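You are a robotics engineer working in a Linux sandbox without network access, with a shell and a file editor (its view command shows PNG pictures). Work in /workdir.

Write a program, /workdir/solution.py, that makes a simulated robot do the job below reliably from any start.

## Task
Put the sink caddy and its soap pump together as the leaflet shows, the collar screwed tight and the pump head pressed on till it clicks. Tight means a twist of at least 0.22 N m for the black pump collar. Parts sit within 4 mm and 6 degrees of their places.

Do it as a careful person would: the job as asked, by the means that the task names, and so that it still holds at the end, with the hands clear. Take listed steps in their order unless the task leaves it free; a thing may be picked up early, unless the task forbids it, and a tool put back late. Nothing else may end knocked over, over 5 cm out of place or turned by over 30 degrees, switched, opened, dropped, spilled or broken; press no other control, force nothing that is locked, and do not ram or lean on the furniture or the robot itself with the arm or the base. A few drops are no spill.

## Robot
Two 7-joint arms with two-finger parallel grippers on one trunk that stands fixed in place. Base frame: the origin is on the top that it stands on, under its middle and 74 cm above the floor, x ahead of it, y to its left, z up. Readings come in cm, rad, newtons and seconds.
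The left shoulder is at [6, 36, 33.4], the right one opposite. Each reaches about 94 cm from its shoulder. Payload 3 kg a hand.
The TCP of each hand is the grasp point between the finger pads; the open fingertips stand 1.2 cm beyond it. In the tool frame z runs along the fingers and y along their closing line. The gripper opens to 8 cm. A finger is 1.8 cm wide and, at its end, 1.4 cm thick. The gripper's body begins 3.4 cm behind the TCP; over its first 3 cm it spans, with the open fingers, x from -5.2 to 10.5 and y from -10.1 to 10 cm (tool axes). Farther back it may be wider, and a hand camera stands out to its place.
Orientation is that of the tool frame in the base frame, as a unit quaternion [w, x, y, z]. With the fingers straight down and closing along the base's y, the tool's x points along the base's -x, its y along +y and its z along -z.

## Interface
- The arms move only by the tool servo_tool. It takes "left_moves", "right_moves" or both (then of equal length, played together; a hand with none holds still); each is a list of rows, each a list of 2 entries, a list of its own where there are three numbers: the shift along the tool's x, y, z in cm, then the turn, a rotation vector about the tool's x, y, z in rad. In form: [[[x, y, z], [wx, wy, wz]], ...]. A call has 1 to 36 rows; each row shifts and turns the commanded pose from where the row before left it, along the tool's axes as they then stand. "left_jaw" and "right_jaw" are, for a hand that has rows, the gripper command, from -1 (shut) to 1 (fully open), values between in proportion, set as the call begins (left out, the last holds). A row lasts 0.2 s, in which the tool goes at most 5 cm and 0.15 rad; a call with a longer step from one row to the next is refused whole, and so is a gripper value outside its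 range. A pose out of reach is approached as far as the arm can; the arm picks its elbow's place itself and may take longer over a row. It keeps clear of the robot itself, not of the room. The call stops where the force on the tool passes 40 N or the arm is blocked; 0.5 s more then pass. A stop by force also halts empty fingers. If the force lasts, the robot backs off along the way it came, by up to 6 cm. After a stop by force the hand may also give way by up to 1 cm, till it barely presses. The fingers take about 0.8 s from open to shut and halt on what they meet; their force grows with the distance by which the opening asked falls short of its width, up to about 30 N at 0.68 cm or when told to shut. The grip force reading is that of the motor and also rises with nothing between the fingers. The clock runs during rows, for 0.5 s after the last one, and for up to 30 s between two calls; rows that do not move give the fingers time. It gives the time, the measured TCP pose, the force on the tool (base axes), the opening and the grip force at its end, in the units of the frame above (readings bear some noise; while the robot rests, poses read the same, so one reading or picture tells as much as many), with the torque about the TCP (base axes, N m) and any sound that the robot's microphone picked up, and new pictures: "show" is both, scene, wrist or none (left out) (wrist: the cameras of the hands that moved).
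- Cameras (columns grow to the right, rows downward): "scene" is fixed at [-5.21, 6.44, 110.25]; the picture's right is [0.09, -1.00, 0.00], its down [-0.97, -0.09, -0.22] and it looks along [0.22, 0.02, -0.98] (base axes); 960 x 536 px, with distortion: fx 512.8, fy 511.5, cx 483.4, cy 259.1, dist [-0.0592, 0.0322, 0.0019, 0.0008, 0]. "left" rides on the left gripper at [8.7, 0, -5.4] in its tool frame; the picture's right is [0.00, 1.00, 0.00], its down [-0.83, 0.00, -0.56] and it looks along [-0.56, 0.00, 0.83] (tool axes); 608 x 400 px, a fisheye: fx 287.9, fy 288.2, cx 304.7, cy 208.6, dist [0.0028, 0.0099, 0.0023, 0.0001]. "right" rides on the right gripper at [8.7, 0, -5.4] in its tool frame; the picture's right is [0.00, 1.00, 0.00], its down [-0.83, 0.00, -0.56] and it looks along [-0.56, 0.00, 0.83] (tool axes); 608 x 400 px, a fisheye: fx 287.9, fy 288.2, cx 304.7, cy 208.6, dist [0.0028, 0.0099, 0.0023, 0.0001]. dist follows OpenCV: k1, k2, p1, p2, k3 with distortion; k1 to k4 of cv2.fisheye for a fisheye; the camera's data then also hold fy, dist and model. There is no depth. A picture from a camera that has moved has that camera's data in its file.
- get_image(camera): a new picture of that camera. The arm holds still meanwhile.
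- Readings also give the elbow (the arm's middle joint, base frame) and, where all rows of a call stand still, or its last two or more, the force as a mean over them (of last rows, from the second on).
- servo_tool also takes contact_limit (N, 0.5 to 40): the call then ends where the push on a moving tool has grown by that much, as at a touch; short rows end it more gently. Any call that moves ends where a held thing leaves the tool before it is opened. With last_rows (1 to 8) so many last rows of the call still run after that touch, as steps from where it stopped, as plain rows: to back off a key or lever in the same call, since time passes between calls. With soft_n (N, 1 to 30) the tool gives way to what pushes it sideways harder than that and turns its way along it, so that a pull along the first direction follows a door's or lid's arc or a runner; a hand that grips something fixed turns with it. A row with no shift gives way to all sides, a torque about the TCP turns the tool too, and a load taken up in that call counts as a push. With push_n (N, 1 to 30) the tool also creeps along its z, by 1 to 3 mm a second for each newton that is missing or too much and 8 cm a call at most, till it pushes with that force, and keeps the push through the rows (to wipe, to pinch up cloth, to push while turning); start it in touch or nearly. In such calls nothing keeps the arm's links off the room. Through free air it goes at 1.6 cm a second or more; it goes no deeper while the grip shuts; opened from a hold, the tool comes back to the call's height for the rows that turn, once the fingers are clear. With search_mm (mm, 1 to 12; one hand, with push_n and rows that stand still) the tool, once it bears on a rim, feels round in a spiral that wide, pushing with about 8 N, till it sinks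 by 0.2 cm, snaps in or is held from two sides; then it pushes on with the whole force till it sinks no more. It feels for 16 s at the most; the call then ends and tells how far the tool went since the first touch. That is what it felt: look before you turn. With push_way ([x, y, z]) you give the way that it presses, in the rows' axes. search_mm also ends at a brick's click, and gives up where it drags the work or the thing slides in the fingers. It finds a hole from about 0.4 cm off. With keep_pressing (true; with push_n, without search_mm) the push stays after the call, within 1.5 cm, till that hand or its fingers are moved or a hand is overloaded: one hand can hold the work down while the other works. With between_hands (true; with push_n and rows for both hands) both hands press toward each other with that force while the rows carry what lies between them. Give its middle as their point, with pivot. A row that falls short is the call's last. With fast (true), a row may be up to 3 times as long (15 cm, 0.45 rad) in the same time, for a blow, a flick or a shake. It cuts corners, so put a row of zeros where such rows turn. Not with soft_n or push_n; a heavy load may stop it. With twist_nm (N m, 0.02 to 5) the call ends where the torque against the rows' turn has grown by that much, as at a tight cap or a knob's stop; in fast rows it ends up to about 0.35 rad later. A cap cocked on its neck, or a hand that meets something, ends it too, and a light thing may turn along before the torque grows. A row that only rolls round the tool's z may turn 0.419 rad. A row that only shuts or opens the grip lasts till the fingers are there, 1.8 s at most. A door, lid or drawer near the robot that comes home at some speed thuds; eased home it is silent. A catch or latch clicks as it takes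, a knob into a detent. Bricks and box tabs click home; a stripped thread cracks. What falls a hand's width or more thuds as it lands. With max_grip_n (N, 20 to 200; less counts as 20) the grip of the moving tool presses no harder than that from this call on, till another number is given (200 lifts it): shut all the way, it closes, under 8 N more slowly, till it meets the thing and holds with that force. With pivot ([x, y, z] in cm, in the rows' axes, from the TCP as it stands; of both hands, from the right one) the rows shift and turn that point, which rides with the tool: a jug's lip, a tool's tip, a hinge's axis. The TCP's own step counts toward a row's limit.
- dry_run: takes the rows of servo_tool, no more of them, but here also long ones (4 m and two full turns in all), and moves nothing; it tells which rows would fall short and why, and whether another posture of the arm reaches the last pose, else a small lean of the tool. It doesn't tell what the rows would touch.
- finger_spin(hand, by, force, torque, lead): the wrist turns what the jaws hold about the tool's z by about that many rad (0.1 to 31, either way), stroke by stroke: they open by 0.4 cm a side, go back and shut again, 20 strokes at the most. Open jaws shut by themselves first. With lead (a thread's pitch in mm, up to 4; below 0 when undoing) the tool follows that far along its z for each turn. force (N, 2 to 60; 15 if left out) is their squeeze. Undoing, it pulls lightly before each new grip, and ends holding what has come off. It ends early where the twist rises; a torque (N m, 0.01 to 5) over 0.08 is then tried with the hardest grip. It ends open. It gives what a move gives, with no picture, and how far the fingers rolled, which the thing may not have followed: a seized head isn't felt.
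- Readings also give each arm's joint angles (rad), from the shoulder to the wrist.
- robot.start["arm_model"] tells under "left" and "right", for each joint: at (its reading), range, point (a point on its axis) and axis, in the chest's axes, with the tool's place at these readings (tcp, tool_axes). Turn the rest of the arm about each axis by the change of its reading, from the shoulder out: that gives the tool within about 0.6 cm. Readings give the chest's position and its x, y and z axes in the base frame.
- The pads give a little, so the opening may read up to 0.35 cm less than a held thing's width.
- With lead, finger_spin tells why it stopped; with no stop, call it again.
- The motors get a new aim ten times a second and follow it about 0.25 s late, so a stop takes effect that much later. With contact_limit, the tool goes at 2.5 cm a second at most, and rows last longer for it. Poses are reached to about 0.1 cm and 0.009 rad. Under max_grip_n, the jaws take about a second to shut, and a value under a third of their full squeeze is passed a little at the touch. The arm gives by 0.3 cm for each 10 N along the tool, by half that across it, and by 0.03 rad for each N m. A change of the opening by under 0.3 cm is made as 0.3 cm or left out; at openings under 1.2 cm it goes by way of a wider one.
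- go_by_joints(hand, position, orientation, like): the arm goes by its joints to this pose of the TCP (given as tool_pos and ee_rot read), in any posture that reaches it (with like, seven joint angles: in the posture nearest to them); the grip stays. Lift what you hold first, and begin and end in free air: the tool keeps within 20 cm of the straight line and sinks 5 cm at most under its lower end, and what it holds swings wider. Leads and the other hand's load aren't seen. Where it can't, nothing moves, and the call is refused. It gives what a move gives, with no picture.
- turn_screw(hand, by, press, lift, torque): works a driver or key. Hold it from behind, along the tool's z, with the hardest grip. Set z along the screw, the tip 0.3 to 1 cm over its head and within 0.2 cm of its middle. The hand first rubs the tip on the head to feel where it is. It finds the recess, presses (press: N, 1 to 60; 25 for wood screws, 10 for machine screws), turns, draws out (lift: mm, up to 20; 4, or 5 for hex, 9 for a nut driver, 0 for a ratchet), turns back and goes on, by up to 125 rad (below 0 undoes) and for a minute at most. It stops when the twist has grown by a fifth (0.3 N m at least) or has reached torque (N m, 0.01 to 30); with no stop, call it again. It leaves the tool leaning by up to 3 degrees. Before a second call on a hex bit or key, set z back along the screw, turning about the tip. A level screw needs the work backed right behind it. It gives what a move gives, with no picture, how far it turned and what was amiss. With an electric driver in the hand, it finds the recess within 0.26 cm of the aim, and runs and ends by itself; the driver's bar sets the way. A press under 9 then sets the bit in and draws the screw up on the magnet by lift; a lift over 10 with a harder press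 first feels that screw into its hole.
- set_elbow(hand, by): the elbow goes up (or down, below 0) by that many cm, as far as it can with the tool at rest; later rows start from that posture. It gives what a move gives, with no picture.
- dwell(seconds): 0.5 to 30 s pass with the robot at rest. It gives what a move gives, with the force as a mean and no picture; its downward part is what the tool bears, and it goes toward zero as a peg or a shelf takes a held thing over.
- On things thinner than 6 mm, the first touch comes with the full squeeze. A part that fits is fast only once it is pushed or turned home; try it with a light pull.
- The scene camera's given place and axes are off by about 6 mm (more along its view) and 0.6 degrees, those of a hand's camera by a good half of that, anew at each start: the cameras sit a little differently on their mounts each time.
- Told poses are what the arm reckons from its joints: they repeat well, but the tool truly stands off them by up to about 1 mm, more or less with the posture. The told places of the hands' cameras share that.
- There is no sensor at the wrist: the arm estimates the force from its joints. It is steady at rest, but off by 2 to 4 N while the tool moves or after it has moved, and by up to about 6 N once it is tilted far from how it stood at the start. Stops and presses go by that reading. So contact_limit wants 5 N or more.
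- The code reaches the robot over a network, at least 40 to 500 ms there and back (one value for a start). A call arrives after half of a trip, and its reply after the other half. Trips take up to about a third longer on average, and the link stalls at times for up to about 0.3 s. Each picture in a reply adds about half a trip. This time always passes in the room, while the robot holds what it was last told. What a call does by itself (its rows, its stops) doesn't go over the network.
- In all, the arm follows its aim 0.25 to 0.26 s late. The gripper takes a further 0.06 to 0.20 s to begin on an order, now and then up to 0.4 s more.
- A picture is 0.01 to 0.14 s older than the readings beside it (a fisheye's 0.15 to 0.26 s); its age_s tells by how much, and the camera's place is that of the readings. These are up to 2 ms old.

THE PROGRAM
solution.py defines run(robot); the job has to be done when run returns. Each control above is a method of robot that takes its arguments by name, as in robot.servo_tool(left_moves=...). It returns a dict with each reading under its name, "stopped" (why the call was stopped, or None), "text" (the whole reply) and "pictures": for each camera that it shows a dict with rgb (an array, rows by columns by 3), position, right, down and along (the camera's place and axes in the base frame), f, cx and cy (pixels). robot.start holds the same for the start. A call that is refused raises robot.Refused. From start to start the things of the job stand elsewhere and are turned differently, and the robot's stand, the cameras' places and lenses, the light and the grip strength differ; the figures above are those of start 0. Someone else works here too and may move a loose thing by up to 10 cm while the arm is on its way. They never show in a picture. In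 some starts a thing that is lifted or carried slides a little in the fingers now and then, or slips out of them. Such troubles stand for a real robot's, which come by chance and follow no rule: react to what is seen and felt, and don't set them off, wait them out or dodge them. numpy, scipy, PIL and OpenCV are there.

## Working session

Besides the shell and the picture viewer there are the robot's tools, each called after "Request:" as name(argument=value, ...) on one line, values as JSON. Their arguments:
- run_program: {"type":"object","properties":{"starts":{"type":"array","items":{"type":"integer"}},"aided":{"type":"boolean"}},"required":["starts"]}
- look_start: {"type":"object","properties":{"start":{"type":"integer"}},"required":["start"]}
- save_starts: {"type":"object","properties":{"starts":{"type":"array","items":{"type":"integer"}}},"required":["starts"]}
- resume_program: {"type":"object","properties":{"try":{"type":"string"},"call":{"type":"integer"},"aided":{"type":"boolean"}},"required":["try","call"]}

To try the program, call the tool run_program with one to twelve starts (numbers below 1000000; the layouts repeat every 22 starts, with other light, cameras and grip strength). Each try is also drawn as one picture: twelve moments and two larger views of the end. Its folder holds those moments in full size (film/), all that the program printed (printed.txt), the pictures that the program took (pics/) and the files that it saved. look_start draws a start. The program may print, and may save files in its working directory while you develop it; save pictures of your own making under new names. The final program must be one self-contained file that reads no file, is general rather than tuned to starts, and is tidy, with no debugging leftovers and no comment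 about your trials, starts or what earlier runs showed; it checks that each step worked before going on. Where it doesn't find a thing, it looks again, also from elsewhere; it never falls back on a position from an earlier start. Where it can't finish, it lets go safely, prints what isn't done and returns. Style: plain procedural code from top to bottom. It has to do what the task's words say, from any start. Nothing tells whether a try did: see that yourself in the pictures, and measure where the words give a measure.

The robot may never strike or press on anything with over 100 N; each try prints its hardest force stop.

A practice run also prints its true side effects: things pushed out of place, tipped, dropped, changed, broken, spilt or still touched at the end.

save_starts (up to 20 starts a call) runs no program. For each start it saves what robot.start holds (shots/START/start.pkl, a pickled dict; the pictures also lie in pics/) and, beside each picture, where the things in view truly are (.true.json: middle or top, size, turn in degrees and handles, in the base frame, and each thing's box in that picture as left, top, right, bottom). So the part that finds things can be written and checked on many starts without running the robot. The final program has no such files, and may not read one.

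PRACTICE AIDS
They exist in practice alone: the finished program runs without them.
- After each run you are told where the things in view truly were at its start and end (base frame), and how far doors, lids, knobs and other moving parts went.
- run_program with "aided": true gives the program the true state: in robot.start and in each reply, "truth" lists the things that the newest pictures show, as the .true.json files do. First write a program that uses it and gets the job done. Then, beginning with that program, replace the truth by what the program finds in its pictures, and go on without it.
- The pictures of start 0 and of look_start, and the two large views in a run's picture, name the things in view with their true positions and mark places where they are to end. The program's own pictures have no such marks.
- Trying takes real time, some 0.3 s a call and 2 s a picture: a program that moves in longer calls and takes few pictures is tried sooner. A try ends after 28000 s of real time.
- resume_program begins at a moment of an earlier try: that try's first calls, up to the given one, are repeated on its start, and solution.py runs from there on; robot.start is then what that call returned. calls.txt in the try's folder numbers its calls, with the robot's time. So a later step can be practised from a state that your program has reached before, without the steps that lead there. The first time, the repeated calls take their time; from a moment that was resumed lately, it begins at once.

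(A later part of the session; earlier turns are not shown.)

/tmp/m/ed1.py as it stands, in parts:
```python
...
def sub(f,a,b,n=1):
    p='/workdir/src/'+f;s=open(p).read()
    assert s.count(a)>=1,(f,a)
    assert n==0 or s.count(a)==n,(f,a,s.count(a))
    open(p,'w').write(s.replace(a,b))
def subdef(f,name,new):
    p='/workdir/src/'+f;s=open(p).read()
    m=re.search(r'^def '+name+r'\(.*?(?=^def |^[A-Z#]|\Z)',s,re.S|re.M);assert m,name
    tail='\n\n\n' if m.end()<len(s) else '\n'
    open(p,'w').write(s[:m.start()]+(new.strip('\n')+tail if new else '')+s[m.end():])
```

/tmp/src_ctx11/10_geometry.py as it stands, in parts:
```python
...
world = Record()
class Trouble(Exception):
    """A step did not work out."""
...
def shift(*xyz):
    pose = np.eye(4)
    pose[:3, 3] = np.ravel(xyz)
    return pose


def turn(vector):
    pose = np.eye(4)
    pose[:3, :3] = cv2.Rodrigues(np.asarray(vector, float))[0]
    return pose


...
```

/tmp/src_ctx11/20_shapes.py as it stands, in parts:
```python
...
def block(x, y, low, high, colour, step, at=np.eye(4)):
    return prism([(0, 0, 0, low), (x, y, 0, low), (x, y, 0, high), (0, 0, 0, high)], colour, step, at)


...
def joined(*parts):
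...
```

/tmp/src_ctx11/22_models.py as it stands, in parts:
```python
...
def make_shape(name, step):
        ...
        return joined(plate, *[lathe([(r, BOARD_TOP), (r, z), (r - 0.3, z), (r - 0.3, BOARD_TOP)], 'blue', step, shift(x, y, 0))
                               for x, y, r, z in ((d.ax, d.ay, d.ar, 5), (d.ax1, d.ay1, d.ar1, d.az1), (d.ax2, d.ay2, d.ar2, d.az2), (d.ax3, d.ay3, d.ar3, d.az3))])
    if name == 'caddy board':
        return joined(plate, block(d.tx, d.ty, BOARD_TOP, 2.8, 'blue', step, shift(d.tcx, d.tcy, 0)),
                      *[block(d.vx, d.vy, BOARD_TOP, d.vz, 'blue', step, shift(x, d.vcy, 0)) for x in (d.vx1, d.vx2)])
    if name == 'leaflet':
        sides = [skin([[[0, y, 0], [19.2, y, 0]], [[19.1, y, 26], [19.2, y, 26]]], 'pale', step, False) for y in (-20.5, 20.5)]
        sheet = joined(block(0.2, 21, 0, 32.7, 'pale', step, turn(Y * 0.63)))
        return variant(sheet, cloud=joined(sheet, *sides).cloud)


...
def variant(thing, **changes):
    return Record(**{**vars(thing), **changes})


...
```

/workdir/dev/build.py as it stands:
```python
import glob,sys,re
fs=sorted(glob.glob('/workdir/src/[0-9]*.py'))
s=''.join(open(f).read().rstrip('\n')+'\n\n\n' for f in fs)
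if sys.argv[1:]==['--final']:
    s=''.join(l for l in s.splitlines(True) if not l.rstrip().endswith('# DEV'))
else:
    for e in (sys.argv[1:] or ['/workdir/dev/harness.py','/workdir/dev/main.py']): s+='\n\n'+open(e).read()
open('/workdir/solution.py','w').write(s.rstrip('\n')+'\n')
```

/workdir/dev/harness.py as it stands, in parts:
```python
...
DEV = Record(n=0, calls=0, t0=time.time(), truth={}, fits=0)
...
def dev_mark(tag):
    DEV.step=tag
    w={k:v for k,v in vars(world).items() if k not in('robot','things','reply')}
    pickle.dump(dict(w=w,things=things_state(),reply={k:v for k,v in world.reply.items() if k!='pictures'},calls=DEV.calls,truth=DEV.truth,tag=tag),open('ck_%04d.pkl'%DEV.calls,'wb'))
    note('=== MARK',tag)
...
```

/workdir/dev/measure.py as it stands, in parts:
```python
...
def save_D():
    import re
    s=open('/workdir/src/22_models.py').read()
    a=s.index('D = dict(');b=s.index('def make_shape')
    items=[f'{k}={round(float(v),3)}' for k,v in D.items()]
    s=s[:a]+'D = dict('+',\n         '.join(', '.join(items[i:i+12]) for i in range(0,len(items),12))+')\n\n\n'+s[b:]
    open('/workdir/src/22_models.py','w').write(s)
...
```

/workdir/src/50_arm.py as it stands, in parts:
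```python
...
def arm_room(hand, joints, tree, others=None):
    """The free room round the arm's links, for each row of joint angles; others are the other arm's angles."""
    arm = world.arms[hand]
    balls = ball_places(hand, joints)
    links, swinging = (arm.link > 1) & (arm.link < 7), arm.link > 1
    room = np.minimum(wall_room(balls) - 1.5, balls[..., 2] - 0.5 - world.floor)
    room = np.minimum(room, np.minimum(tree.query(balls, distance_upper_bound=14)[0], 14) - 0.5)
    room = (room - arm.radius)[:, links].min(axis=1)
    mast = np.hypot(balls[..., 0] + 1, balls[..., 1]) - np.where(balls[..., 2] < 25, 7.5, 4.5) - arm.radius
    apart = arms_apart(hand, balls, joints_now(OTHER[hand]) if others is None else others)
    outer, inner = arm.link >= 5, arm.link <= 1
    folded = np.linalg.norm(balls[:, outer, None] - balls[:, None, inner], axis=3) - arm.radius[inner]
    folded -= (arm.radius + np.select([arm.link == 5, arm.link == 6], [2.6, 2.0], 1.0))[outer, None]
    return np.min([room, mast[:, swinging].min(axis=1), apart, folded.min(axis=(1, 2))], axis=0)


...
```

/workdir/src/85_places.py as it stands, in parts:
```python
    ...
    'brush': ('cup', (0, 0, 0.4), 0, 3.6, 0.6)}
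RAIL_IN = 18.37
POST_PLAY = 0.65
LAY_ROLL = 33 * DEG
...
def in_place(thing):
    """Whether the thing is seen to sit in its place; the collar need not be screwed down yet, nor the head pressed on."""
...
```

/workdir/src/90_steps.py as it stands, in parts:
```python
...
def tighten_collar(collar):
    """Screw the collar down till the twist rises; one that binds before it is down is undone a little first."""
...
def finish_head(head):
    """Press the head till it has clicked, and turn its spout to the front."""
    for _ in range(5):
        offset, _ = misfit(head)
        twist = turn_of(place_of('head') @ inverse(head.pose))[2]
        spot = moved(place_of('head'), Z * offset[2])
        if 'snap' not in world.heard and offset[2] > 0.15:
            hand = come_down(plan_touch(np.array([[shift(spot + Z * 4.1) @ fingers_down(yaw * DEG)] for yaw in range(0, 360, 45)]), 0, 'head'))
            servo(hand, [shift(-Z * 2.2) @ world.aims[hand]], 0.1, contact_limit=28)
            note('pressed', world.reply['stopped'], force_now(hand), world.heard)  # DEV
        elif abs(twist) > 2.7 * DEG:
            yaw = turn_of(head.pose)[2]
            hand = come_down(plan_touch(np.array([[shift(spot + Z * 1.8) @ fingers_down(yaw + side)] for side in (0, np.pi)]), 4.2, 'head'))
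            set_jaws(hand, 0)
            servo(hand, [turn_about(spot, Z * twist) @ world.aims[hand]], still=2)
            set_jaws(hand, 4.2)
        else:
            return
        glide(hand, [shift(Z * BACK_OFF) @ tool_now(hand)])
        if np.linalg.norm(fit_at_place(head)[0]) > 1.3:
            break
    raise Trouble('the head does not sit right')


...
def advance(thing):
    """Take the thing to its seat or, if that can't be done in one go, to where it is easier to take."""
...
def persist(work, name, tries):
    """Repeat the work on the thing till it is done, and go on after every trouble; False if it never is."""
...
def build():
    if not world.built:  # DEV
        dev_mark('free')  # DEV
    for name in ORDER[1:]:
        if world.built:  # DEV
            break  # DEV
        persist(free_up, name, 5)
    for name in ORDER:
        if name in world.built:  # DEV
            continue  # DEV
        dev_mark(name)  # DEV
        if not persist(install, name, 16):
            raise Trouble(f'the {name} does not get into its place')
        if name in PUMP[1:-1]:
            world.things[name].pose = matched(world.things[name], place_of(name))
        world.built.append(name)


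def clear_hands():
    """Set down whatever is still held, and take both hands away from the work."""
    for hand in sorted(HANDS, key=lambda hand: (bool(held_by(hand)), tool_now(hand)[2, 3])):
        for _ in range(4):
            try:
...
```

View /workdir/runs/026_start143/pics/000_scene.png

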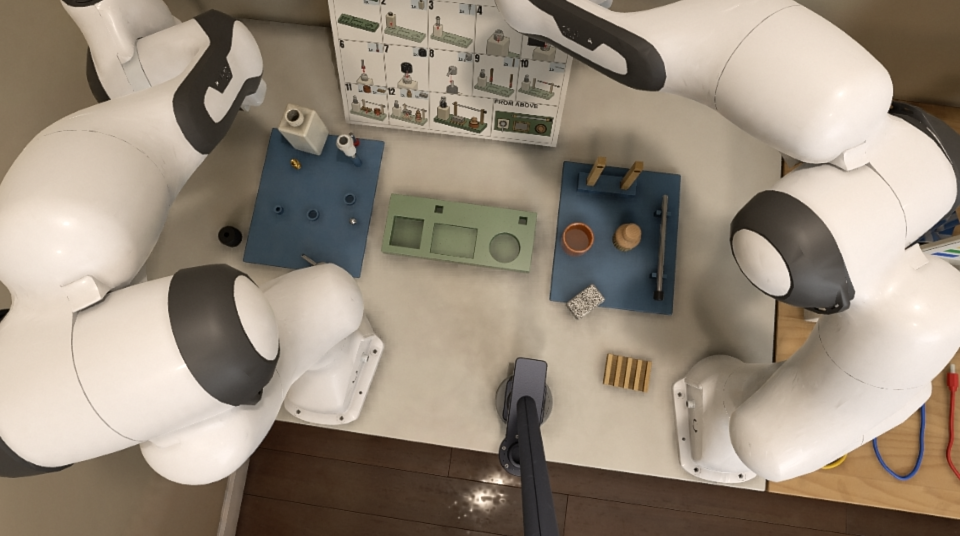

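```bash
cd /workdir; cp -r src /tmp/src_ctx12; cat > /tmp/m/e2.py <<'EOF'
exec(open('/tmp/m/ed1.py').read())
sub('22_models.py', """        return variant(sheet, cloud=joined(sheet, *sides).cloud)""",
"""        margin = block(0.2, 23, 15, 35, 'pale', step, turn(Y * 0.63) @ shift(-X * 2))
        return variant(sheet, cloud=joined(sheet, margin, *sides).cloud)""")
sub('50_arm.py', "np.minimum(tree.query(balls, distance_upper_bound=14)[0], 14) - 0.5)", "np.minimum(tree.query(balls, distance_upper_bound=16)[0], 16) - np.where(arm.link < 6, 2.2, 0.7))")
sub('90_steps.py', "if 'snap' not in world.heard and offset[2] > 0.15:", "if 'snap' not in world.heard and offset[2] > (0.3 if 'head' in world.built else 0.15):")
subdef('90_steps.py', 'install', '''
def secure(name):
    """True if the thing is seen to be in its place, and has been made fast there."""
    thing = world.things[name]
    if not in_place(thing):
        return False
    if name == 'collar':
        tighten_collar(thing)
    if name == 'head':
        finish_head(thing)
    return True


def install(name):
    """Take the thing a step further; True once it is secure."""
    if secure(name):
        return True
    advance(world.things[name])
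    return False
''')
sub('90_steps.py', """        world.built.append(name)
""", """        world.built.append(name)
    for name in EXPOSED:
        dev_mark('again ' + name)  # DEV
        if not (persist(secure, name, 3) or persist(install, name, 16)):
            world.built.remove(name)
            raise Trouble(f'the {name} has not stayed in its place')
""")
sub('85_places.py', "RAIL_IN = 18.37\n", "EXPOSED = ('stone', 'rail', 'head')\nRAIL_IN = 18.37\n")
EOF
python /tmp/m/e2.py; grep -n "^ORDER\|^PUMP\|^CADDY" src/*; cat dev/plans.py | head -50; (time OPENBLAS_NUM_THREADS=1 python /tmp/m/c.py 0 1 2 3 4 5 6 7 8 9 10 > /tmp/m/c_a.txt 2>&1) 2>&1 | grep real & (time OPENBLAS_NUM_THREADS=1 python /tmp/m/c.py 11 12 13 14 15 16 17 18 19 20 21 > /tmp/m/c_b.txt 2>&1) 2>&1 | grep real; wait; cat /tmp/m/c_a.txt /tmp/m/c_b.txt | cut -c1-170
```

```text
src/75_stock.py:3:PUMP = ('bottle', 'barrel', 'ball', 'spring', 'plunger', 'collar', 'head')
src/75_stock.py:4:CADDY = ('post 1', 'post 2', 'rail', 'grid', 'cup', 'stone', 'brush')
src/75_stock.py:5:ORDER = PUMP + CADDY
# plan every step for the true layouts of shots/N (or 015 data):  plans.py N...
exec(open('/workdir/dev/sv.py').read())
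NAMES={'square soap bottle':'bottle','white pump barrel':'barrel','steel valve ball':'ball','pump spring':'spring','pump plunger':'plunger','square rail post':'post','steel cloth rail':'rail','slatted drip grid':'grid','scouring stone':'stone','orange brush cup':'cup','wooden palm brush':'brush','black pump collar':'collar','steel pump head':'head','caddy leaflet':'leaflet','blue pump board':'pump board','blue caddy board':'caddy board','green caddy base':'base'}
def layout(k):
    truth={}
    for s in (k,k+22):
        for f in glob.glob(f'/workdir/shots/{s}/pics/*.true.json'):
            j=json.load(open(f));L=[v for v in j.values() if isinstance(v,list)][0] if isinstance(j,dict) else j;post=0
            for t in L:
                n=NAMES.get(t['name'])
                if n=='post': post+=1;n='post %d'%post
                if n: truth.setdefault(n,t)
    for f in glob.glob('/workdir/runs/015_start*/truth.pkl'):
        if int(f.split('start')[1][:2])%22==k: truth.update(pickle.load(open(f,'rb')))
    for d in sorted(glob.glob('/workdir/runs/0*_start*')):
        ck=sorted(glob.glob(d+'/ck_*.pkl'))
        if ck and int(d.split('/')[-1][:3])>=17 and int(d.split('start')[1].split('_')[0])%22==k and int(ck[0][-8:-4])<70: truth.update(pickle.load(open(ck[0],'rb'))['truth'])
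    wake(Record(start=load_start(k)));T=world.things=tthings(truth);world.floor=world.lowest=0;world.reply=dict(world.reply)
    if not all(n in T for n in LEVELS): return None
    world.origin=T['base'].pose[:3,3]*[1,1,0]
    for h in HANDS: world.reply[h+'_joint angles']=world.arms[h].rest
    for n,t in T.items():
        if n not in FURNITURE+('barrel','post 1','post 2','rail'): t.pose=settle(t,t.pose)
    for n in PUMP+CADDY:
        if n not in T: T[n]=make_thing(n,shift(100,0,0));T[n].missing=True
    return T
if __name__=='__main__':
    only=[a for a in sys.argv[1:] if not a.isdigit()]
    for k in map(int,filter(str.isdigit,sys.argv[1:])):
        T=layout(k);out=[]
        if T is None: print(k,'no plates');continue
        for n in PUMP+CADDY:
            if not hasattr(T[n],'missing') and (not only or n in only):
                t0=time.time();p=plan_move(T[n],seat_of(n),setting_hands(n));dt=time.time()-t0
                if p is None or p.cost>6 or dt>8 or only: out.append('%s@%s %s %.0fs'%(n,np.round(middle_of(T[n])[:2]),p and (p.hand,round(float(p.cost),1),round(p.grip.open-p.grip.width,1)),dt))
            elif not only: out.append('?'+n)
            T[n].pose=place_of(n)
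        print(k,'; '.join(out),flush=True)
Still running in the background as job /tmp/bash_jobs.1000/e5625cd8cd4c (pid 11500).
```

```bash
tail -n +52 /tmp/bash_jobs.1000/e5625cd8cd4c/stdout | cut -c1-150
```

```text
     then 4.5
3 head [25. 52.] left 10.0 0.8 24s
3 grid [ 23. -28.] left 11.7 1.6 3s
     aside plunger [12. 13.  1.] [ 0.7  0.7 -0.1]
4 AHEAD plunger [36. 30.] pick plunger right cost 8.4 w 1.4 open 3.0 grip [0.7 0.  1.3] [-1.   0.  -0.3] 16s
     drag head [5. 9. 0.] left 4.4 [-1.   0.3  0.1  3.  -0.7  0.7  0.1] [-1.1  0.3  0.1  2.7 -0.6  0.8 -0. ]
4 NONE 6s head [13. 50.] pick head left cost 4.4 w 2.6 open 3.4 grip [-0.3 -0.1  1.7] [ 0.6  0.2 -0.7] 9s
     then 7.7
     drag stone [9. 3. 0.] right 8.3 [ 1.   0.3  0.2  2.8 -2.3  0.   0.8] [ 1.1  0.4 -0.2  2.7 -2.3 -0.2  0.5]
4 NONE 12s stone [  6. -16.] pick stone right cost 8.3 w 6.2 open 7.0 grip [0.9 0.  2.1] [ 0.1  0.  -1. ] 15s
     then 7.0
     drag grid [-2. 10.  0.] right 6.2 [ 0.8  0.3  0.1  2.9 -0.8  0.8  0. ] [ 0.9  0.3  0.3  2.7 -0.5  0.9  0. ]
6 NONE 2s grid [ 21. -30.] pick grid right cost 6.2 w 5.6 open 7.2 grip [0.  3.6 2.5] [-0.  -0.7 -0.7] 12s
     then 6.1
     aside ball [20. 11.  0.] [0. 0. 1.]
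8 AHEAD ball [33. 26.] pick ball right cost 4.8 w 1.4 open 3.0 grip [0.5 0.  1.7] [ 0.  0. -1.] 13s
     drag head [5. 9. 0.] left 5.7 [-0.6  0.2  0.   3.  -0.3  0.7  0. ] [-0.7  0.3 -0.   2.7 -0.3  0.9 -0.1]
8 NONE 3s head [16. 45.] pick head left cost 5.7 w 6.2 open 7.8 grip [-1.8  0.2  2.4] [-0.  -0.7 -0.7] 6s
     then 7.4
     drag head [ 3. 18.  0.] left 5.1 [-0.1  0.3 -0.   2.9  0.1  0.7 -0. ] [-0.3  0.4 -0.3  2.7 -0.2  0.9 -0.2]
10 NONE 3s head [18. 36.] pick head left cost 5.1 w 0.7 open 2.3 grip [-4.   0.   2.1] [ 0.7 -0.  -0.7] 8s
     then 6.6
     drag head [17.  6.  0.] left 4.2 [-0.3  0.2 -0.2  3.   0.6  0.8 -0.1] [-0.3  0.4 -0.2  2.5  0.6  1.   0.1]
11 NONE 4s head [19. 42.] pick head left cost 4.2 w 2.6 open 4.2 grip [-0.6  0.   1.9] [ 0.7 -0.  -0.7] 30s
     then 6.8
     drag head [5. 4. 0.] left 5.8 [ 0.7  0.4 -0.8  2.9  0.5  0.8 -0.4] [ 0.7  0.5 -0.8  2.8  0.4  0.9 -0.4]
12 NONE 4s head [19. 41.] pick head left cost 5.8 w 6.2 open 7.8 grip [-1.8 -0.2  2.4] [ 0.   0.7 -0.7] 8s
     then 5.9
     aside stone [18. -4.  0.] [0. 0. 1.]
13 NONE 3s rail [ 35. -41.] pick stone left cost 7.0 w 3.8 open 5.4 grip [0.  2.4 2.3] [-0.  -0.3 -1. ] 6s
     aside bottle [18. -3.  3.] [0. 1. 0.]
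16 NONE 1s bottle [60. 29.] pick bottle left cost 4.3 w 5.6 open 7.2 grip [-0.5  0.   2.4] [1.  0.  0.3] 11s
     aside ball [20. 11.  0.] [0. 0. 1.]
17 AHEAD ball [32. 26.] pick ball right cost 4.5 w 1.4 open 3.0 grip [0.5 0.  1.7] [ 0.  0. -1.] 15s
    shove plunger right 0 2.9 [ 0.9 -0.3  0. ] 4.5 [ 0.1  0.2 -1. ] [-0.3 -0.9 -0.2]
17 AHEAD plunger [46. 24.] shoved 54s
     aside plunger [17. -0.  1.] [ 0.7  0.7 -0.1]
17 AHEAD plunger [46. 24.] pick plunger left cost 6.1 w 1.4 open 2.2 grip [-0.8 -0.1  0.4] [1.  0.1 0.2] 11s
     aside spring [19. 11.  1.] [1. 0. 0.]
19 AHEAD spring [22. 29.] pick spring right cost 4.0 w 1.4 open 2.2 grip [-0.8 -0.1  2. ] [1.  0.1 0. ] 18s
     drag stone [5. 9. 0.] left 2.3 [ 1.   0.7  0.3  2.  -0.5  0.3 -0.6] [ 0.8  0.6  0.3  2.2 -0.5  0.2 -0.7]
20 NONE 2s stone [ 19. -26.] pick stone left cost 2.3 w 6.2 open 7.8 grip [-0.2  0.   2.4] [ 0.3  0.  -1. ] 15s
     then 6.4
```

```bash
cd /workdir; head -14 /tmp/m/c_a.txt | cut -c1-150; grep -c "there is no way" /tmp/m/c_?.txt; python dev/build.py
```

```text
     drag head [ 9. -3.  1.] left 8.7 [-1.2  0.4  0.7  2.9  2.3 -0.1  1.6] [-1.1  0.5  0.8  2.7  2.3 -0.3  1.8]
0 NONE 3s head [17. 43.] pick head left cost 8.7 w 0.7 open 1.5 grip [-3.8  0.   2.6] [ 0.2  0.  -1. ] 8s
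     then 3.9
     drag stone [5. 9. 0.] left 1.9 [0.6 0.9 0.7 2.1 0.6 0.5 0.9] [0.4 0.7 0.7 2.3 0.6 0.6 0.8]
0 NONE 2s stone [  9. -21.] pick stone left cost 1.9 w 3.8 open 5.4 grip [0. 2. 2.] [-0.  -0.7 -0.7] 14s
     then 6.3
     drag head [8. 6. 1.] left 8.2 [ 0.6  0.5 -0.6  2.8 -2.3 -0.3 -1.1] [ 0.7  0.5 -0.7  2.6 -2.7 -0.3 -1.3]
1 NONE 3s head [18. 33.] pick head left cost 8.2 w 0.7 open 2.3 grip [-3.7  0.   2.2] [ 0.3  0.  -1. ] 19s
     then 4.5
3 head [25. 52.] left 10.0 0.8 24s
3 grid [ 23. -28.] left 11.7 1.6 3s
     aside plunger [12. 13.  1.] [ 0.7  0.7 -0.1]
4 AHEAD plunger [36. 30.] pick plunger right cost 8.4 w 1.4 open 3.0 grip [0.7 0.  1.3] [-1.   0.  -0.3] 16s
     drag head [5. 9. 0.] left 4.4 [-1.   0.3  0.1  3.  -0.7  0.7  0.1] [-1.1  0.3  0.1  2.7 -0.6  0.8 -0. ]
/tmp/m/c_a.txt:0
/tmp/m/c_b.txt:0
```

Request:
run_program(starts=[141,146,147,152,160,144,148,149], aided=true)

```text
start 141: the program ran to its end; ended at 1084 s after 544 calls; force stops 0; side effects: none; picture: runs/027_start141/film.png
truly, at the start (base frame, cm): square soap bottle middle [40.2, 39.8, 6.6], turned -101.0 degrees; white pump barrel middle [45.4, 21.3, 6.7], turned -91.0 degrees; steel valve ball middle [40.4, 30.6, 1.5], turned 59.0 degrees; pump spring middle [47.0, 42.4, 1.1], turned 51.0 degrees; pump plunger middle [50.7, 29.9, 3.0], turned 96.0 degrees; square rail post middle [46.3, -22.1, 7.5], turned 5.0 degrees; square rail post middle [46.8, -28.4, 7.5], turned 5.0 degrees; steel cloth rail middle [36.4, -37.2, 2.7], turned -85.0 degrees; slatted drip grid middle [22.0, -23.8, 1.4], turned 151.0 degrees; scouring stone middle [23.9, -32.0, 2.1], turned 11.0 degrees; orange brush cup middle [39.6, -27.0, 2.9], turned 137.0 degrees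; wooden palm brush middle [31.4, -32.1, 4.5], turned -2.0 degrees; black pump collar middle [23.8, 31.6, 2.2], turned -63.0 degrees; steel pump head middle [21.9, 25.4, 2.0], turned -83.0 degrees; caddy leaflet middle [64.5, 4.1, 13.3], turned -90.0 degrees; blue pump board middle [37.0, 28.7, 2.5], turned -91.0 degrees
truly, at the end (base frame, cm): square soap bottle middle [32.6, 10.6, 6.4], turned -89.0 degrees; pump plunger middle [32.5, 10.6, 14.4], turned 47.0 degrees; square rail post middle [37.8, -10.7, 6.9], turned 90.0 degrees; square rail post middle [37.8, 5.3, 6.9], turned 90.0 degrees; steel cloth rail middle [37.7, -3.0, 11.9], turned 0.0 degrees; slatted drip grid middle [32.3, 1.7, 2.5], turned 90.0 degrees; scouring stone middle [32.5, 1.5, 4.5], turned -92.0 degrees; orange brush cup middle [32.1, -8.0, 3.1], turned -26.0 degrees; wooden palm brush middle [32.2, -8.0, 5.2], turned -137.0 degrees; black pump collar middle [32.6, 10.6, 12.4], turned -25.0 degrees; steel pump head middle [30.6, 10.5, 16.5], turned -89.0 degrees; blue caddy board middle [37.3, -29.0, 1.4], turned -85.0 degrees; blue pump board middle [37.0, 28.7, 2.5], turned -91.0 degrees
The caddy and its pump are put together.
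t 1084 cpu 312 calls 543

start 146: the program ran to its end; ended at 1813 s after 499 calls; force stops 0; side effects: none; picture: runs/027_start146/film.png
truly, at the start (base frame, cm): square soap bottle middle [29.4, 19.5, 6.6], turned 166.0 degrees; white pump barrel middle [45.3, 22.6, 6.7], turned -90.0 degrees; steel valve ball middle [49.3, 36.2, 1.5], turned 179.0 degrees; pump spring middle [44.1, 29.3, 1.9], turned -5.0 degrees; pump plunger middle [22.6, 17.4, 2.2], turned 74.0 degrees; square rail post middle [46.8, -24.1, 7.5], turned -1.0 degrees; square rail post middle [46.7, -30.5, 7.5], turned -1.0 degrees; steel cloth rail middle [35.5, -38.2, 2.7], turned -91.0 degrees; slatted drip grid middle [28.1, -23.7, 1.5], turned -1.0 degrees; scouring stone middle [17.0, -24.6, 1.3], turned -104.0 degrees; orange brush cup middle [38.3, -23.3, 2.9], turned -91.0 degrees; wooden palm brush middle [34.5, -31.4, 4.5], turned -4.0 degrees; black pump collar middle [30.1, 46.5, 1.4], turned 142.0 degrees; steel pump head middle [28.0, 26.8, 2.0], turned -67.0 degrees; caddy leaflet middle [63.7, 3.2, 13.3], turned -90.0 degrees; blue pump board middle [36.8, 29.8, 2.5], turned -90.0 degrees
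truly, at the end (base frame, cm): square soap bottle middle [32.6, 10.6, 6.4], turned -179.0 degrees; pump plunger middle [32.6, 10.5, 14.4], turned 79.0 degrees; square rail post middle [46.8, -24.1, 7.5], turned -1.0 degrees; square rail post middle [46.7, -30.5, 7.5], turned -1.0 degrees; steel cloth rail middle [35.5, -38.2, 2.7], turned -91.0 degrees; slatted drip grid middle [28.1, -23.7, 1.5], turned -1.0 degrees; scouring stone middle [17.0, -24.6, 1.3], turned -104.0 degrees; orange brush cup middle [38.3, -23.3, 2.9], turned -91.0 degrees; wooden palm brush middle [34.5, -31.4, 4.5], turned -4.0 degrees; black pump collar middle [32.6, 10.6, 12.4], turned 96.0 degrees; steel pump head middle [48.0, -11.3, 0.9], turned -161.0 degrees; green caddy base middle [34.0, 0.8, 1.2], turned -90.0 degrees; blue caddy board middle [37.2, -30.1, 1.4], turned -91.0 degrees; caddy leaflet middle [63.7, 3.2, 13.3], turned -90.0 degrees; blue pump board middle [36.8, 29.8, 2.5], turned -90.0 degrees
head: the right arm was stopped (stopped (right hand): the held thing left the tool; the c
 in('TROUBLE','search','plan') and world.reply['t']>json.load(open('/workdir/modes.json')).get('cap',1e9): raise Abort('too long')
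                                                                                                                      ^^^^^^^^^^^^^^^^^^^^^^^
<run_path>.Abort: too long

t 1813 cpu 1524 calls 499

start 147: the program ran to its end; ended at 974 s after 485 calls; force stops 0; side effects: none; picture: runs/027_start147/film.png
truly, at the start (base frame, cm): square soap bottle middle [43.1, 49.8, 6.6], turned -112.0 degrees; white pump barrel middle [45.2, 31.9, 6.7], turned -89.0 degrees; steel valve ball middle [51.5, 31.5, 0.7], turned -76.0 degrees; pump spring middle [36.4, 35.5, 1.9], turned 27.0 degrees; pump plunger middle [40.8, 36.1, 3.0], turned 84.0 degrees; square rail post middle [47.2, -12.2, 7.5], turned 2.0 degrees; square rail post middle [47.4, -18.6, 7.5], turned 2.0 degrees; steel cloth rail middle [36.7, -26.9, 2.7], turned -88.0 degrees; slatted drip grid middle [21.2, -12.2, 1.2], turned -54.0 degrees; scouring stone middle [15.2, -25.3, 1.3], turned 4.0 degrees; orange brush cup middle [31.3, -10.9, 2.9], turned 147.0 degrees; wooden palm brush middle [47.7, -7.3, 4.5], turned 104.0 degrees; black pump collar middle [22.4, 51.7, 1.8], turned 41.0 degrees; steel pump head middle [25.4, 44.5, 2.0], turned 52.0 degrees; caddy leaflet middle [64.7, 10.1, 13.3], turned -90.0 degrees; blue pump board middle [36.6, 39.0, 2.5], turned -89.0 degrees
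truly, at the end (base frame, cm): square soap bottle middle [32.6, 20.6, 6.4], turned -89.0 degrees; pump plunger middle [32.5, 20.6, 14.4], turned -5.0 degrees; square rail post middle [37.8, -0.7, 6.9], turned 90.0 degrees; square rail post middle [37.8, 15.3, 6.9], turned 90.0 degrees; steel cloth rail middle [37.8, 7.0, 11.9], turned 0.0 degrees; slatted drip grid middle [32.3, 11.7, 2.5], turned 90.0 degrees; scouring stone middle [32.2, 11.4, 4.5], turned -93.0 degrees; orange brush cup middle [32.2, 2.0, 3.1], turned -49.0 degrees; wooden palm brush middle [32.2, 2.0, 5.2], turned -14.0 degrees; black pump collar middle [32.6, 20.6, 12.4], turned 14.0 degrees; steel pump head middle [30.6, 20.6, 16.5], turned -90.0 degrees; blue pump board middle [36.6, 39.0, 2.5], turned -89.0 degrees; blue caddy board middle [37.9, -18.7, 1.4], turned -88.0 degrees
The caddy and its pump are put together.
t 974 cpu 281 calls 483

start 152: the program ran to its end; ended at 1125 s after 502 calls; force stops 0; side effects: caddy post1 is still touched; caddy rail is still touched; picture: runs/027_start152/film.png
truly, at the start (base frame, cm): square soap bottle middle [47.5, 43.3, 6.6], turned -77.0 degrees; white pump barrel middle [45.5, 31.8, 6.7], turned -88.0 degrees; steel valve ball middle [36.7, 39.0, 1.5], turned 106.0 degrees; pump spring middle [38.8, 28.3, 1.9], turned -21.0 degrees; pump plunger middle [50.0, 28.3, 3.0], turned 168.0 degrees; square rail post middle [43.0, -14.0, 7.5], turned 9.0 degrees; square rail post middle [43.9, -20.4, 7.5], turned 9.0 degrees; steel cloth rail middle [34.2, -29.8, 2.7], turned -81.0 degrees; slatted drip grid middle [24.5, -16.8, 1.5], turned 9.0 degrees; scouring stone middle [19.1, -25.7, 1.8], turned 142.0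 degrees; orange brush cup middle [31.2, -23.8, 2.9], turned 126.0 degrees; wooden palm brush middle [43.3, -8.8, 4.5], turned 163.0 degrees; black pump collar middle [32.1, 33.9, 2.2], turned 163.0 degrees; steel pump head middle [30.5, 49.2, 2.0], turned -145.0 degrees; caddy leaflet middle [63.5, 6.7, 13.3], turned -92.0 degrees; blue pump board middle [36.7, 38.6, 2.5], turned -88.0 degrees
truly, at the end (base frame, cm): square soap bottle middle [32.8, 20.3, 6.4], turned -88.0 degrees; pump plunger middle [32.8, 20.2, 14.4], turned 33.0 degrees; square rail post middle [38.2, 15.2, 6.9], turned -88.0 degrees; square rail post middle [38.4, -19.7, 7.8], turned 95.0 degrees; steel cloth rail middle [38.4, -13.3, 14.5], turned 9.0 degrees; slatted drip grid middle [24.5, -16.8, 1.5], turned 9.0 degrees; scouring stone middle [19.1, -25.7, 1.8], turned 142.0 degrees; orange brush cup middle [37.4, -18.5, 2.9], turned 128.0 degrees; wooden palm brush middle [43.3, -8.8, 4.5], turned 163.0 degrees; black pump collar middle [32.8, 20.3, 12.4], turned 126.0 degrees; steel pump head middle [30.8, 20.2, 16.4], turned -89.0 degrees; blue caddy board middle [34.5, -21.5, 1.4], turned -81.0 degrees; green caddy base middle [34.5, 10.6, 1.2], turned -88.0 degrees; caddy leaflet middle [63.5, 6.7, 13.3], turned -92.0 degrees; blue pump board middle [36.7, 38.6, 2.5], turned -88.0 degrees; yellow tube plug middle [19.8, -56.2, 0.8], turned -90.0 degrees
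rail: the rail cannot be set in as it is held
rail: the right hand did not arrive (stopped in row 3 (right hand): the force on the tool 
rail: the right hand did not arrive (stopped in row 2 (right hand): the force on the tool 
rail: the right hand did not arrive (stopped in row 1 (right hand): the force on the tool 
rail: the right hand did not arrive (stopped in row 3 (right hand): the force on the tool 
rail: the right hand did not arrive (stopped in row 4 (right hand): the force on the tool 
ile "solution.py", line 2740, in note
    if DEV.ntrouble>=int(json.load(open('/workdir/modes.json')).get('max',99)): raise Abort('too many troubles')
                                                                                ^^^^^^^^^^^^^^^^^^^^^^^^^^^^^^^^
<run_path>.Abort: too many troubles

t 1125 cpu 286 calls 500

start 160: the program ran to its end; ended at 1283 s after 611 calls; force stops 0; side effects: none; picture: runs/027_start160/film.png
truly, at the start (base frame, cm): square soap bottle middle [42.2, 24.2, 6.6], turned 77.0 degrees; white pump barrel middle [44.3, 15.9, 6.7], turned -92.0 degrees; steel valve ball middle [39.1, 30.7, 1.5], turned -126.0 degrees; pump spring middle [36.4, 12.6, 1.9], turned -74.0 degrees; pump plunger middle [49.9, 37.4, 2.2], turned 28.0 degrees; square rail post middle [47.8, -29.3, 7.5], turned -2.0 degrees; square rail post middle [47.6, -35.6, 7.5], turned -2.0 degrees; steel cloth rail middle [36.3, -43.2, 2.7], turned -92.0 degrees; slatted drip grid middle [21.0, -29.5, 0.7], turned 95.0 degrees; scouring stone middle [28.8, -36.9, 2.1], turned -2.0 degrees; orange brush cup middle [32.5, -26.6, 2.9], turned 142.0 degrees; wooden palm brush middle [39.1, -36.4, 4.5], turned -92.0 degrees; black pump collar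 middle [25.9, 36.0, 2.0], turned -3.0 degrees; caddy leaflet middle [64.1, -8.3, 13.3], turned -89.0 degrees; blue caddy board middle [38.1, -35.2, 1.4], turned -92.0 degrees; green caddy base middle [34.0, -4.2, 1.2], turned -90.0 degrees
truly, at the end (base frame, cm): square soap bottle middle [32.6, 5.6, 6.4], turned 1.0 degrees; pump plunger middle [32.5, 5.6, 14.4], turned -53.0 degrees; square rail post middle [37.8, -15.7, 6.9], turned 90.0 degrees; square rail post middle [37.8, 0.3, 6.9], turned 90.0 degrees; steel cloth rail middle [37.8, -8.1, 11.9], turned 0.0 degrees; slatted drip grid middle [32.3, -3.3, 2.5], turned -90.0 degrees; scouring stone middle [32.3, -3.4, 4.5], turned 90.0 degrees; orange brush cup middle [32.2, -12.9, 3.1], turned 140.0 degrees; wooden palm brush middle [32.3, -12.9, 5.2], turned 89.0 degrees; black pump collar middle [32.6, 5.6, 12.4], turned -11.0 degrees; steel pump head middle [30.6, 5.6, 16.4], turned -90.0 degrees; blue caddy board middle [38.1, -35.2, 1.4], turned -92.0 degrees; blue pump board middle [36.0, 23.3, 2.5], turned -92.0 degrees
spring: the left arm was stopped (stopped (left hand): the held thing left the tool; the c
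brush: no free way for the right arm
brush: no free way for the right arm
The caddy and its pump are put together.
t 1283 cpu 384 calls 610

start 144: the program ran to its end; ended at 1090 s after 531 calls; force stops 0; side effects: none; picture: runs/027_start144/film.png
truly, at the start (base frame, cm): square soap bottle middle [32.3, 40.4, 6.6], turned 172.0 degrees; white pump barrel middle [45.3, 22.6, 6.7], turned -90.0 degrees; steel valve ball middle [43.0, 26.7, 1.5], turned 40.0 degrees; pump spring middle [40.9, 17.5, 1.1], turned -139.0 degrees; pump plunger middle [35.0, 23.6, 3.0], turned 24.0 degrees; square rail post middle [47.6, -25.2, 7.5], turned 1.0 degrees; square rail post middle [47.7, -31.6, 7.5], turned 1.0 degrees; steel cloth rail middle [36.9, -39.7, 2.7], turned -89.0 degrees; slatted drip grid middle [25.9, -23.9, 1.5], turned 2.0 degrees; scouring stone middle [29.1, -33.8, 2.1], turned 1.0 degrees; orange brush cup middle [40.1, -21.4, 2.9], turned 14.0 degrees; wooden palm brush middle [39.2, -32.8, 4.5], turned -89.0 degrees; black pump collar middle [25.3, 26.6, 2.2], turned 86.0 degrees; steel pump head middle [18.8, 40.6, 1.2], turned 15.0 degrees; blue pump board middle [36.8, 29.8, 2.5], turned -90.0 degrees; caddy leaflet middle [63.7, 2.3, 13.3], turned -90.0 degrees
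truly, at the end (base frame, cm): square soap bottle middle [32.6, 10.6, 6.4], turned -179.0 degrees; pump plunger middle [32.5, 10.6, 14.4], turned -75.0 degrees; square rail post middle [37.8, -10.7, 6.9], turned 90.0 degrees; square rail post middle [37.8, 5.3, 6.9], turned 90.0 degrees; steel cloth rail middle [37.7, -3.2, 11.9], turned 0.0 degrees; slatted drip grid middle [32.3, 1.7, 2.5], turned 90.0 degrees; scouring stone middle [32.0, 1.6, 4.5], turned 87.0 degrees; orange brush cup middle [32.2, -8.0, 3.1], turned -136.0 degrees; wooden palm brush middle [32.1, -8.0, 5.2], turned 74.0 degrees; black pump collar middle [32.6, 10.6, 12.4], turned 79.0 degrees; steel pump head middle [30.6, 10.5, 16.4], turned -90.0 degrees; blue caddy board middle [38.2, -31.6, 1.4], turned -89.0 degrees; blue pump board middle [36.8, 29.8, 2.5], turned -90.0 degrees
cup: no free way for the right arm
The caddy and its pump are put together.
t 1090 cpu 302 calls 528

start 148: the program ran to its end; ended at 1608 s after 726 calls; force stops 0; side effects: none; picture: runs/027_start148/film.png
truly, at the start (base frame, cm): square soap bottle middle [59.5, 29.3, 2.8], turned -6.0 degrees; white pump barrel middle [45.3, 22.6, 6.7], turned -90.0 degrees; steel valve ball middle [45.9, 29.2, 1.5], turned -28.0 degrees; pump spring middle [47.3, 17.0, 1.1], turned -166.0 degrees; pump plunger middle [45.2, 44.5, 0.6], turned 20.0 degrees; square rail post middle [46.3, -22.0, 7.5], turned 0.0 degrees; square rail post middle [46.3, -28.4, 7.5], turned 0.0 degrees; steel cloth rail middle [35.2, -36.3, 2.7], turned -90.0 degrees; slatted drip grid middle [28.8, -24.1, 1.5], turned 127.0 degrees; scouring stone middle [17.5, -20.5, 1.3], turned -141.0 degrees;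 orange brush cup middle [37.8, -21.4, 2.9], turned -90.0 degrees; wooden palm brush middle [41.1, -31.1, 4.5], turned -172.0 degrees; black pump collar middle [32.0, 40.8, 2.2], turned 134.0 degrees; steel pump head middle [19.7, 28.4, 1.2], turned -55.0 degrees; caddy leaflet middle [63.1, 2.8, 13.3], turned -91.0 degrees; blue pump board middle [36.8, 29.8, 2.5], turned -90.0 degrees
truly, at the end (base frame, cm): square soap bottle middle [32.6, 10.6, 6.4], turned -89.0 degrees; pump plunger middle [32.5, 10.6, 14.4], turned 32.0 degrees; square rail post middle [37.8, -10.7, 6.9], turned 90.0 degrees; square rail post middle [37.8, 5.3, 6.9], turned 90.0 degrees; steel cloth rail middle [37.8, -3.0, 11.9], turned 0.0 degrees; slatted drip grid middle [32.3, 1.7, 2.5], turned -90.0 degrees; scouring stone middle [32.2, 1.6, 4.5], turned -90.0 degrees; orange brush cup middle [32.2, -8.0, 3.1], turned 135.0 degrees; wooden palm brush middle [32.4, -8.1, 5.2], turned -31.0 degrees; black pump collar middle [32.6, 10.6, 12.4], turned 126.0 degrees; steel pump head middle [30.6, 10.8, 16.5], turned -91.0 degrees; blue pump board middle [36.8, 29.8, 2.5], turned -90.0 degrees; blue caddy board middle [36.8, -28.2, 1.4], turned -90.0 degrees
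bottle: the bottle is not where it was
plunger: the plunger cannot be set in as it is held
stone: the stone cannot be set in as it is held
stone: the right hand did not arrive (stopped in row 5 (right hand): the held thing left t
stone: no free way for the right arm
The caddy and its pump are put together.
t 1608 cpu 477 calls 722

start 149: the program ran to its end; ended at 1324 s after 604 calls; force stops 0; side effects: none; picture: runs/027_start149/film.png
truly, at the start (base frame, cm): square soap bottle middle [37.8, 43.0, 6.6], turned 67.0 degrees; white pump barrel middle [45.3, 32.6, 6.7], turned -90.0 degrees; steel valve ball middle [31.5, 26.4, 0.7], turned 154.0 degrees; pump spring middle [37.4, 28.7, 1.9], turned -86.0 degrees; pump plunger middle [42.5, 25.3, 0.6], turned 162.0 degrees; square rail post middle [44.1, -13.4, 7.5], turned 3.0 degrees; square rail post middle [44.5, -19.8, 7.5], turned 3.0 degrees; steel cloth rail middle [33.8, -28.3, 2.7], turned -87.0 degrees; slatted drip grid middle [18.0, -16.1, 1.2], turned -2.0 degrees; scouring stone middle [25.9, -22.6, 2.1], turned 3.0 degrees; orange brush cup middle [30.3, -11.3, 2.9], turned 69.0 degrees; wooden palm brush middle [36.0, -21.3, 4.5], turned -87.0 degrees; black pump collar middle [30.5, 49.4, 2.2], turned 17.0 degrees; steel pump head middle [24.1, 41.0, 2.0], turned -136.0 degrees; caddy leaflet middle [62.6, 8.8, 13.3], turned -92.0 degrees; blue pump board middle [36.8, 39.8, 2.5], turned -90.0 degrees
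truly, at the end (base frame, cm): square soap bottle middle [32.6, 20.6, 6.4], turned 91.0 degrees; pump plunger middle [32.5, 20.6, 14.4], turned -49.0 degrees; square rail post middle [37.8, -0.7, 6.9], turned 90.0 degrees; square rail post middle [37.8, 15.3, 6.9], turned 90.0 degrees; steel cloth rail middle [37.8, 6.9, 11.9], turned 0.0 degrees; slatted drip grid middle [32.2, 11.7, 2.5], turned -90.0 degrees; scouring stone middle [32.0, 11.7, 4.5], turned 91.0 degrees; orange brush cup middle [32.2, 1.9, 3.1], turned -168.0 degrees; wooden palm brush middle [32.2, 2.0, 5.2], turned 94.0 degrees; black pump collar middle [32.6, 20.6, 12.4], turned -8.0 degrees; steel pump head middle [30.6, 20.6, 16.5], turned -89.0 degrees; blue pump board middle [36.8, 39.8, 2.5], turned -90.0 degrees; blue caddy board middle [35.0, -20.1, 1.4], turned -87.0 degrees
head: no free way for the right arm
The caddy and its pump are put together.
t 1324 cpu 391 calls 600
```

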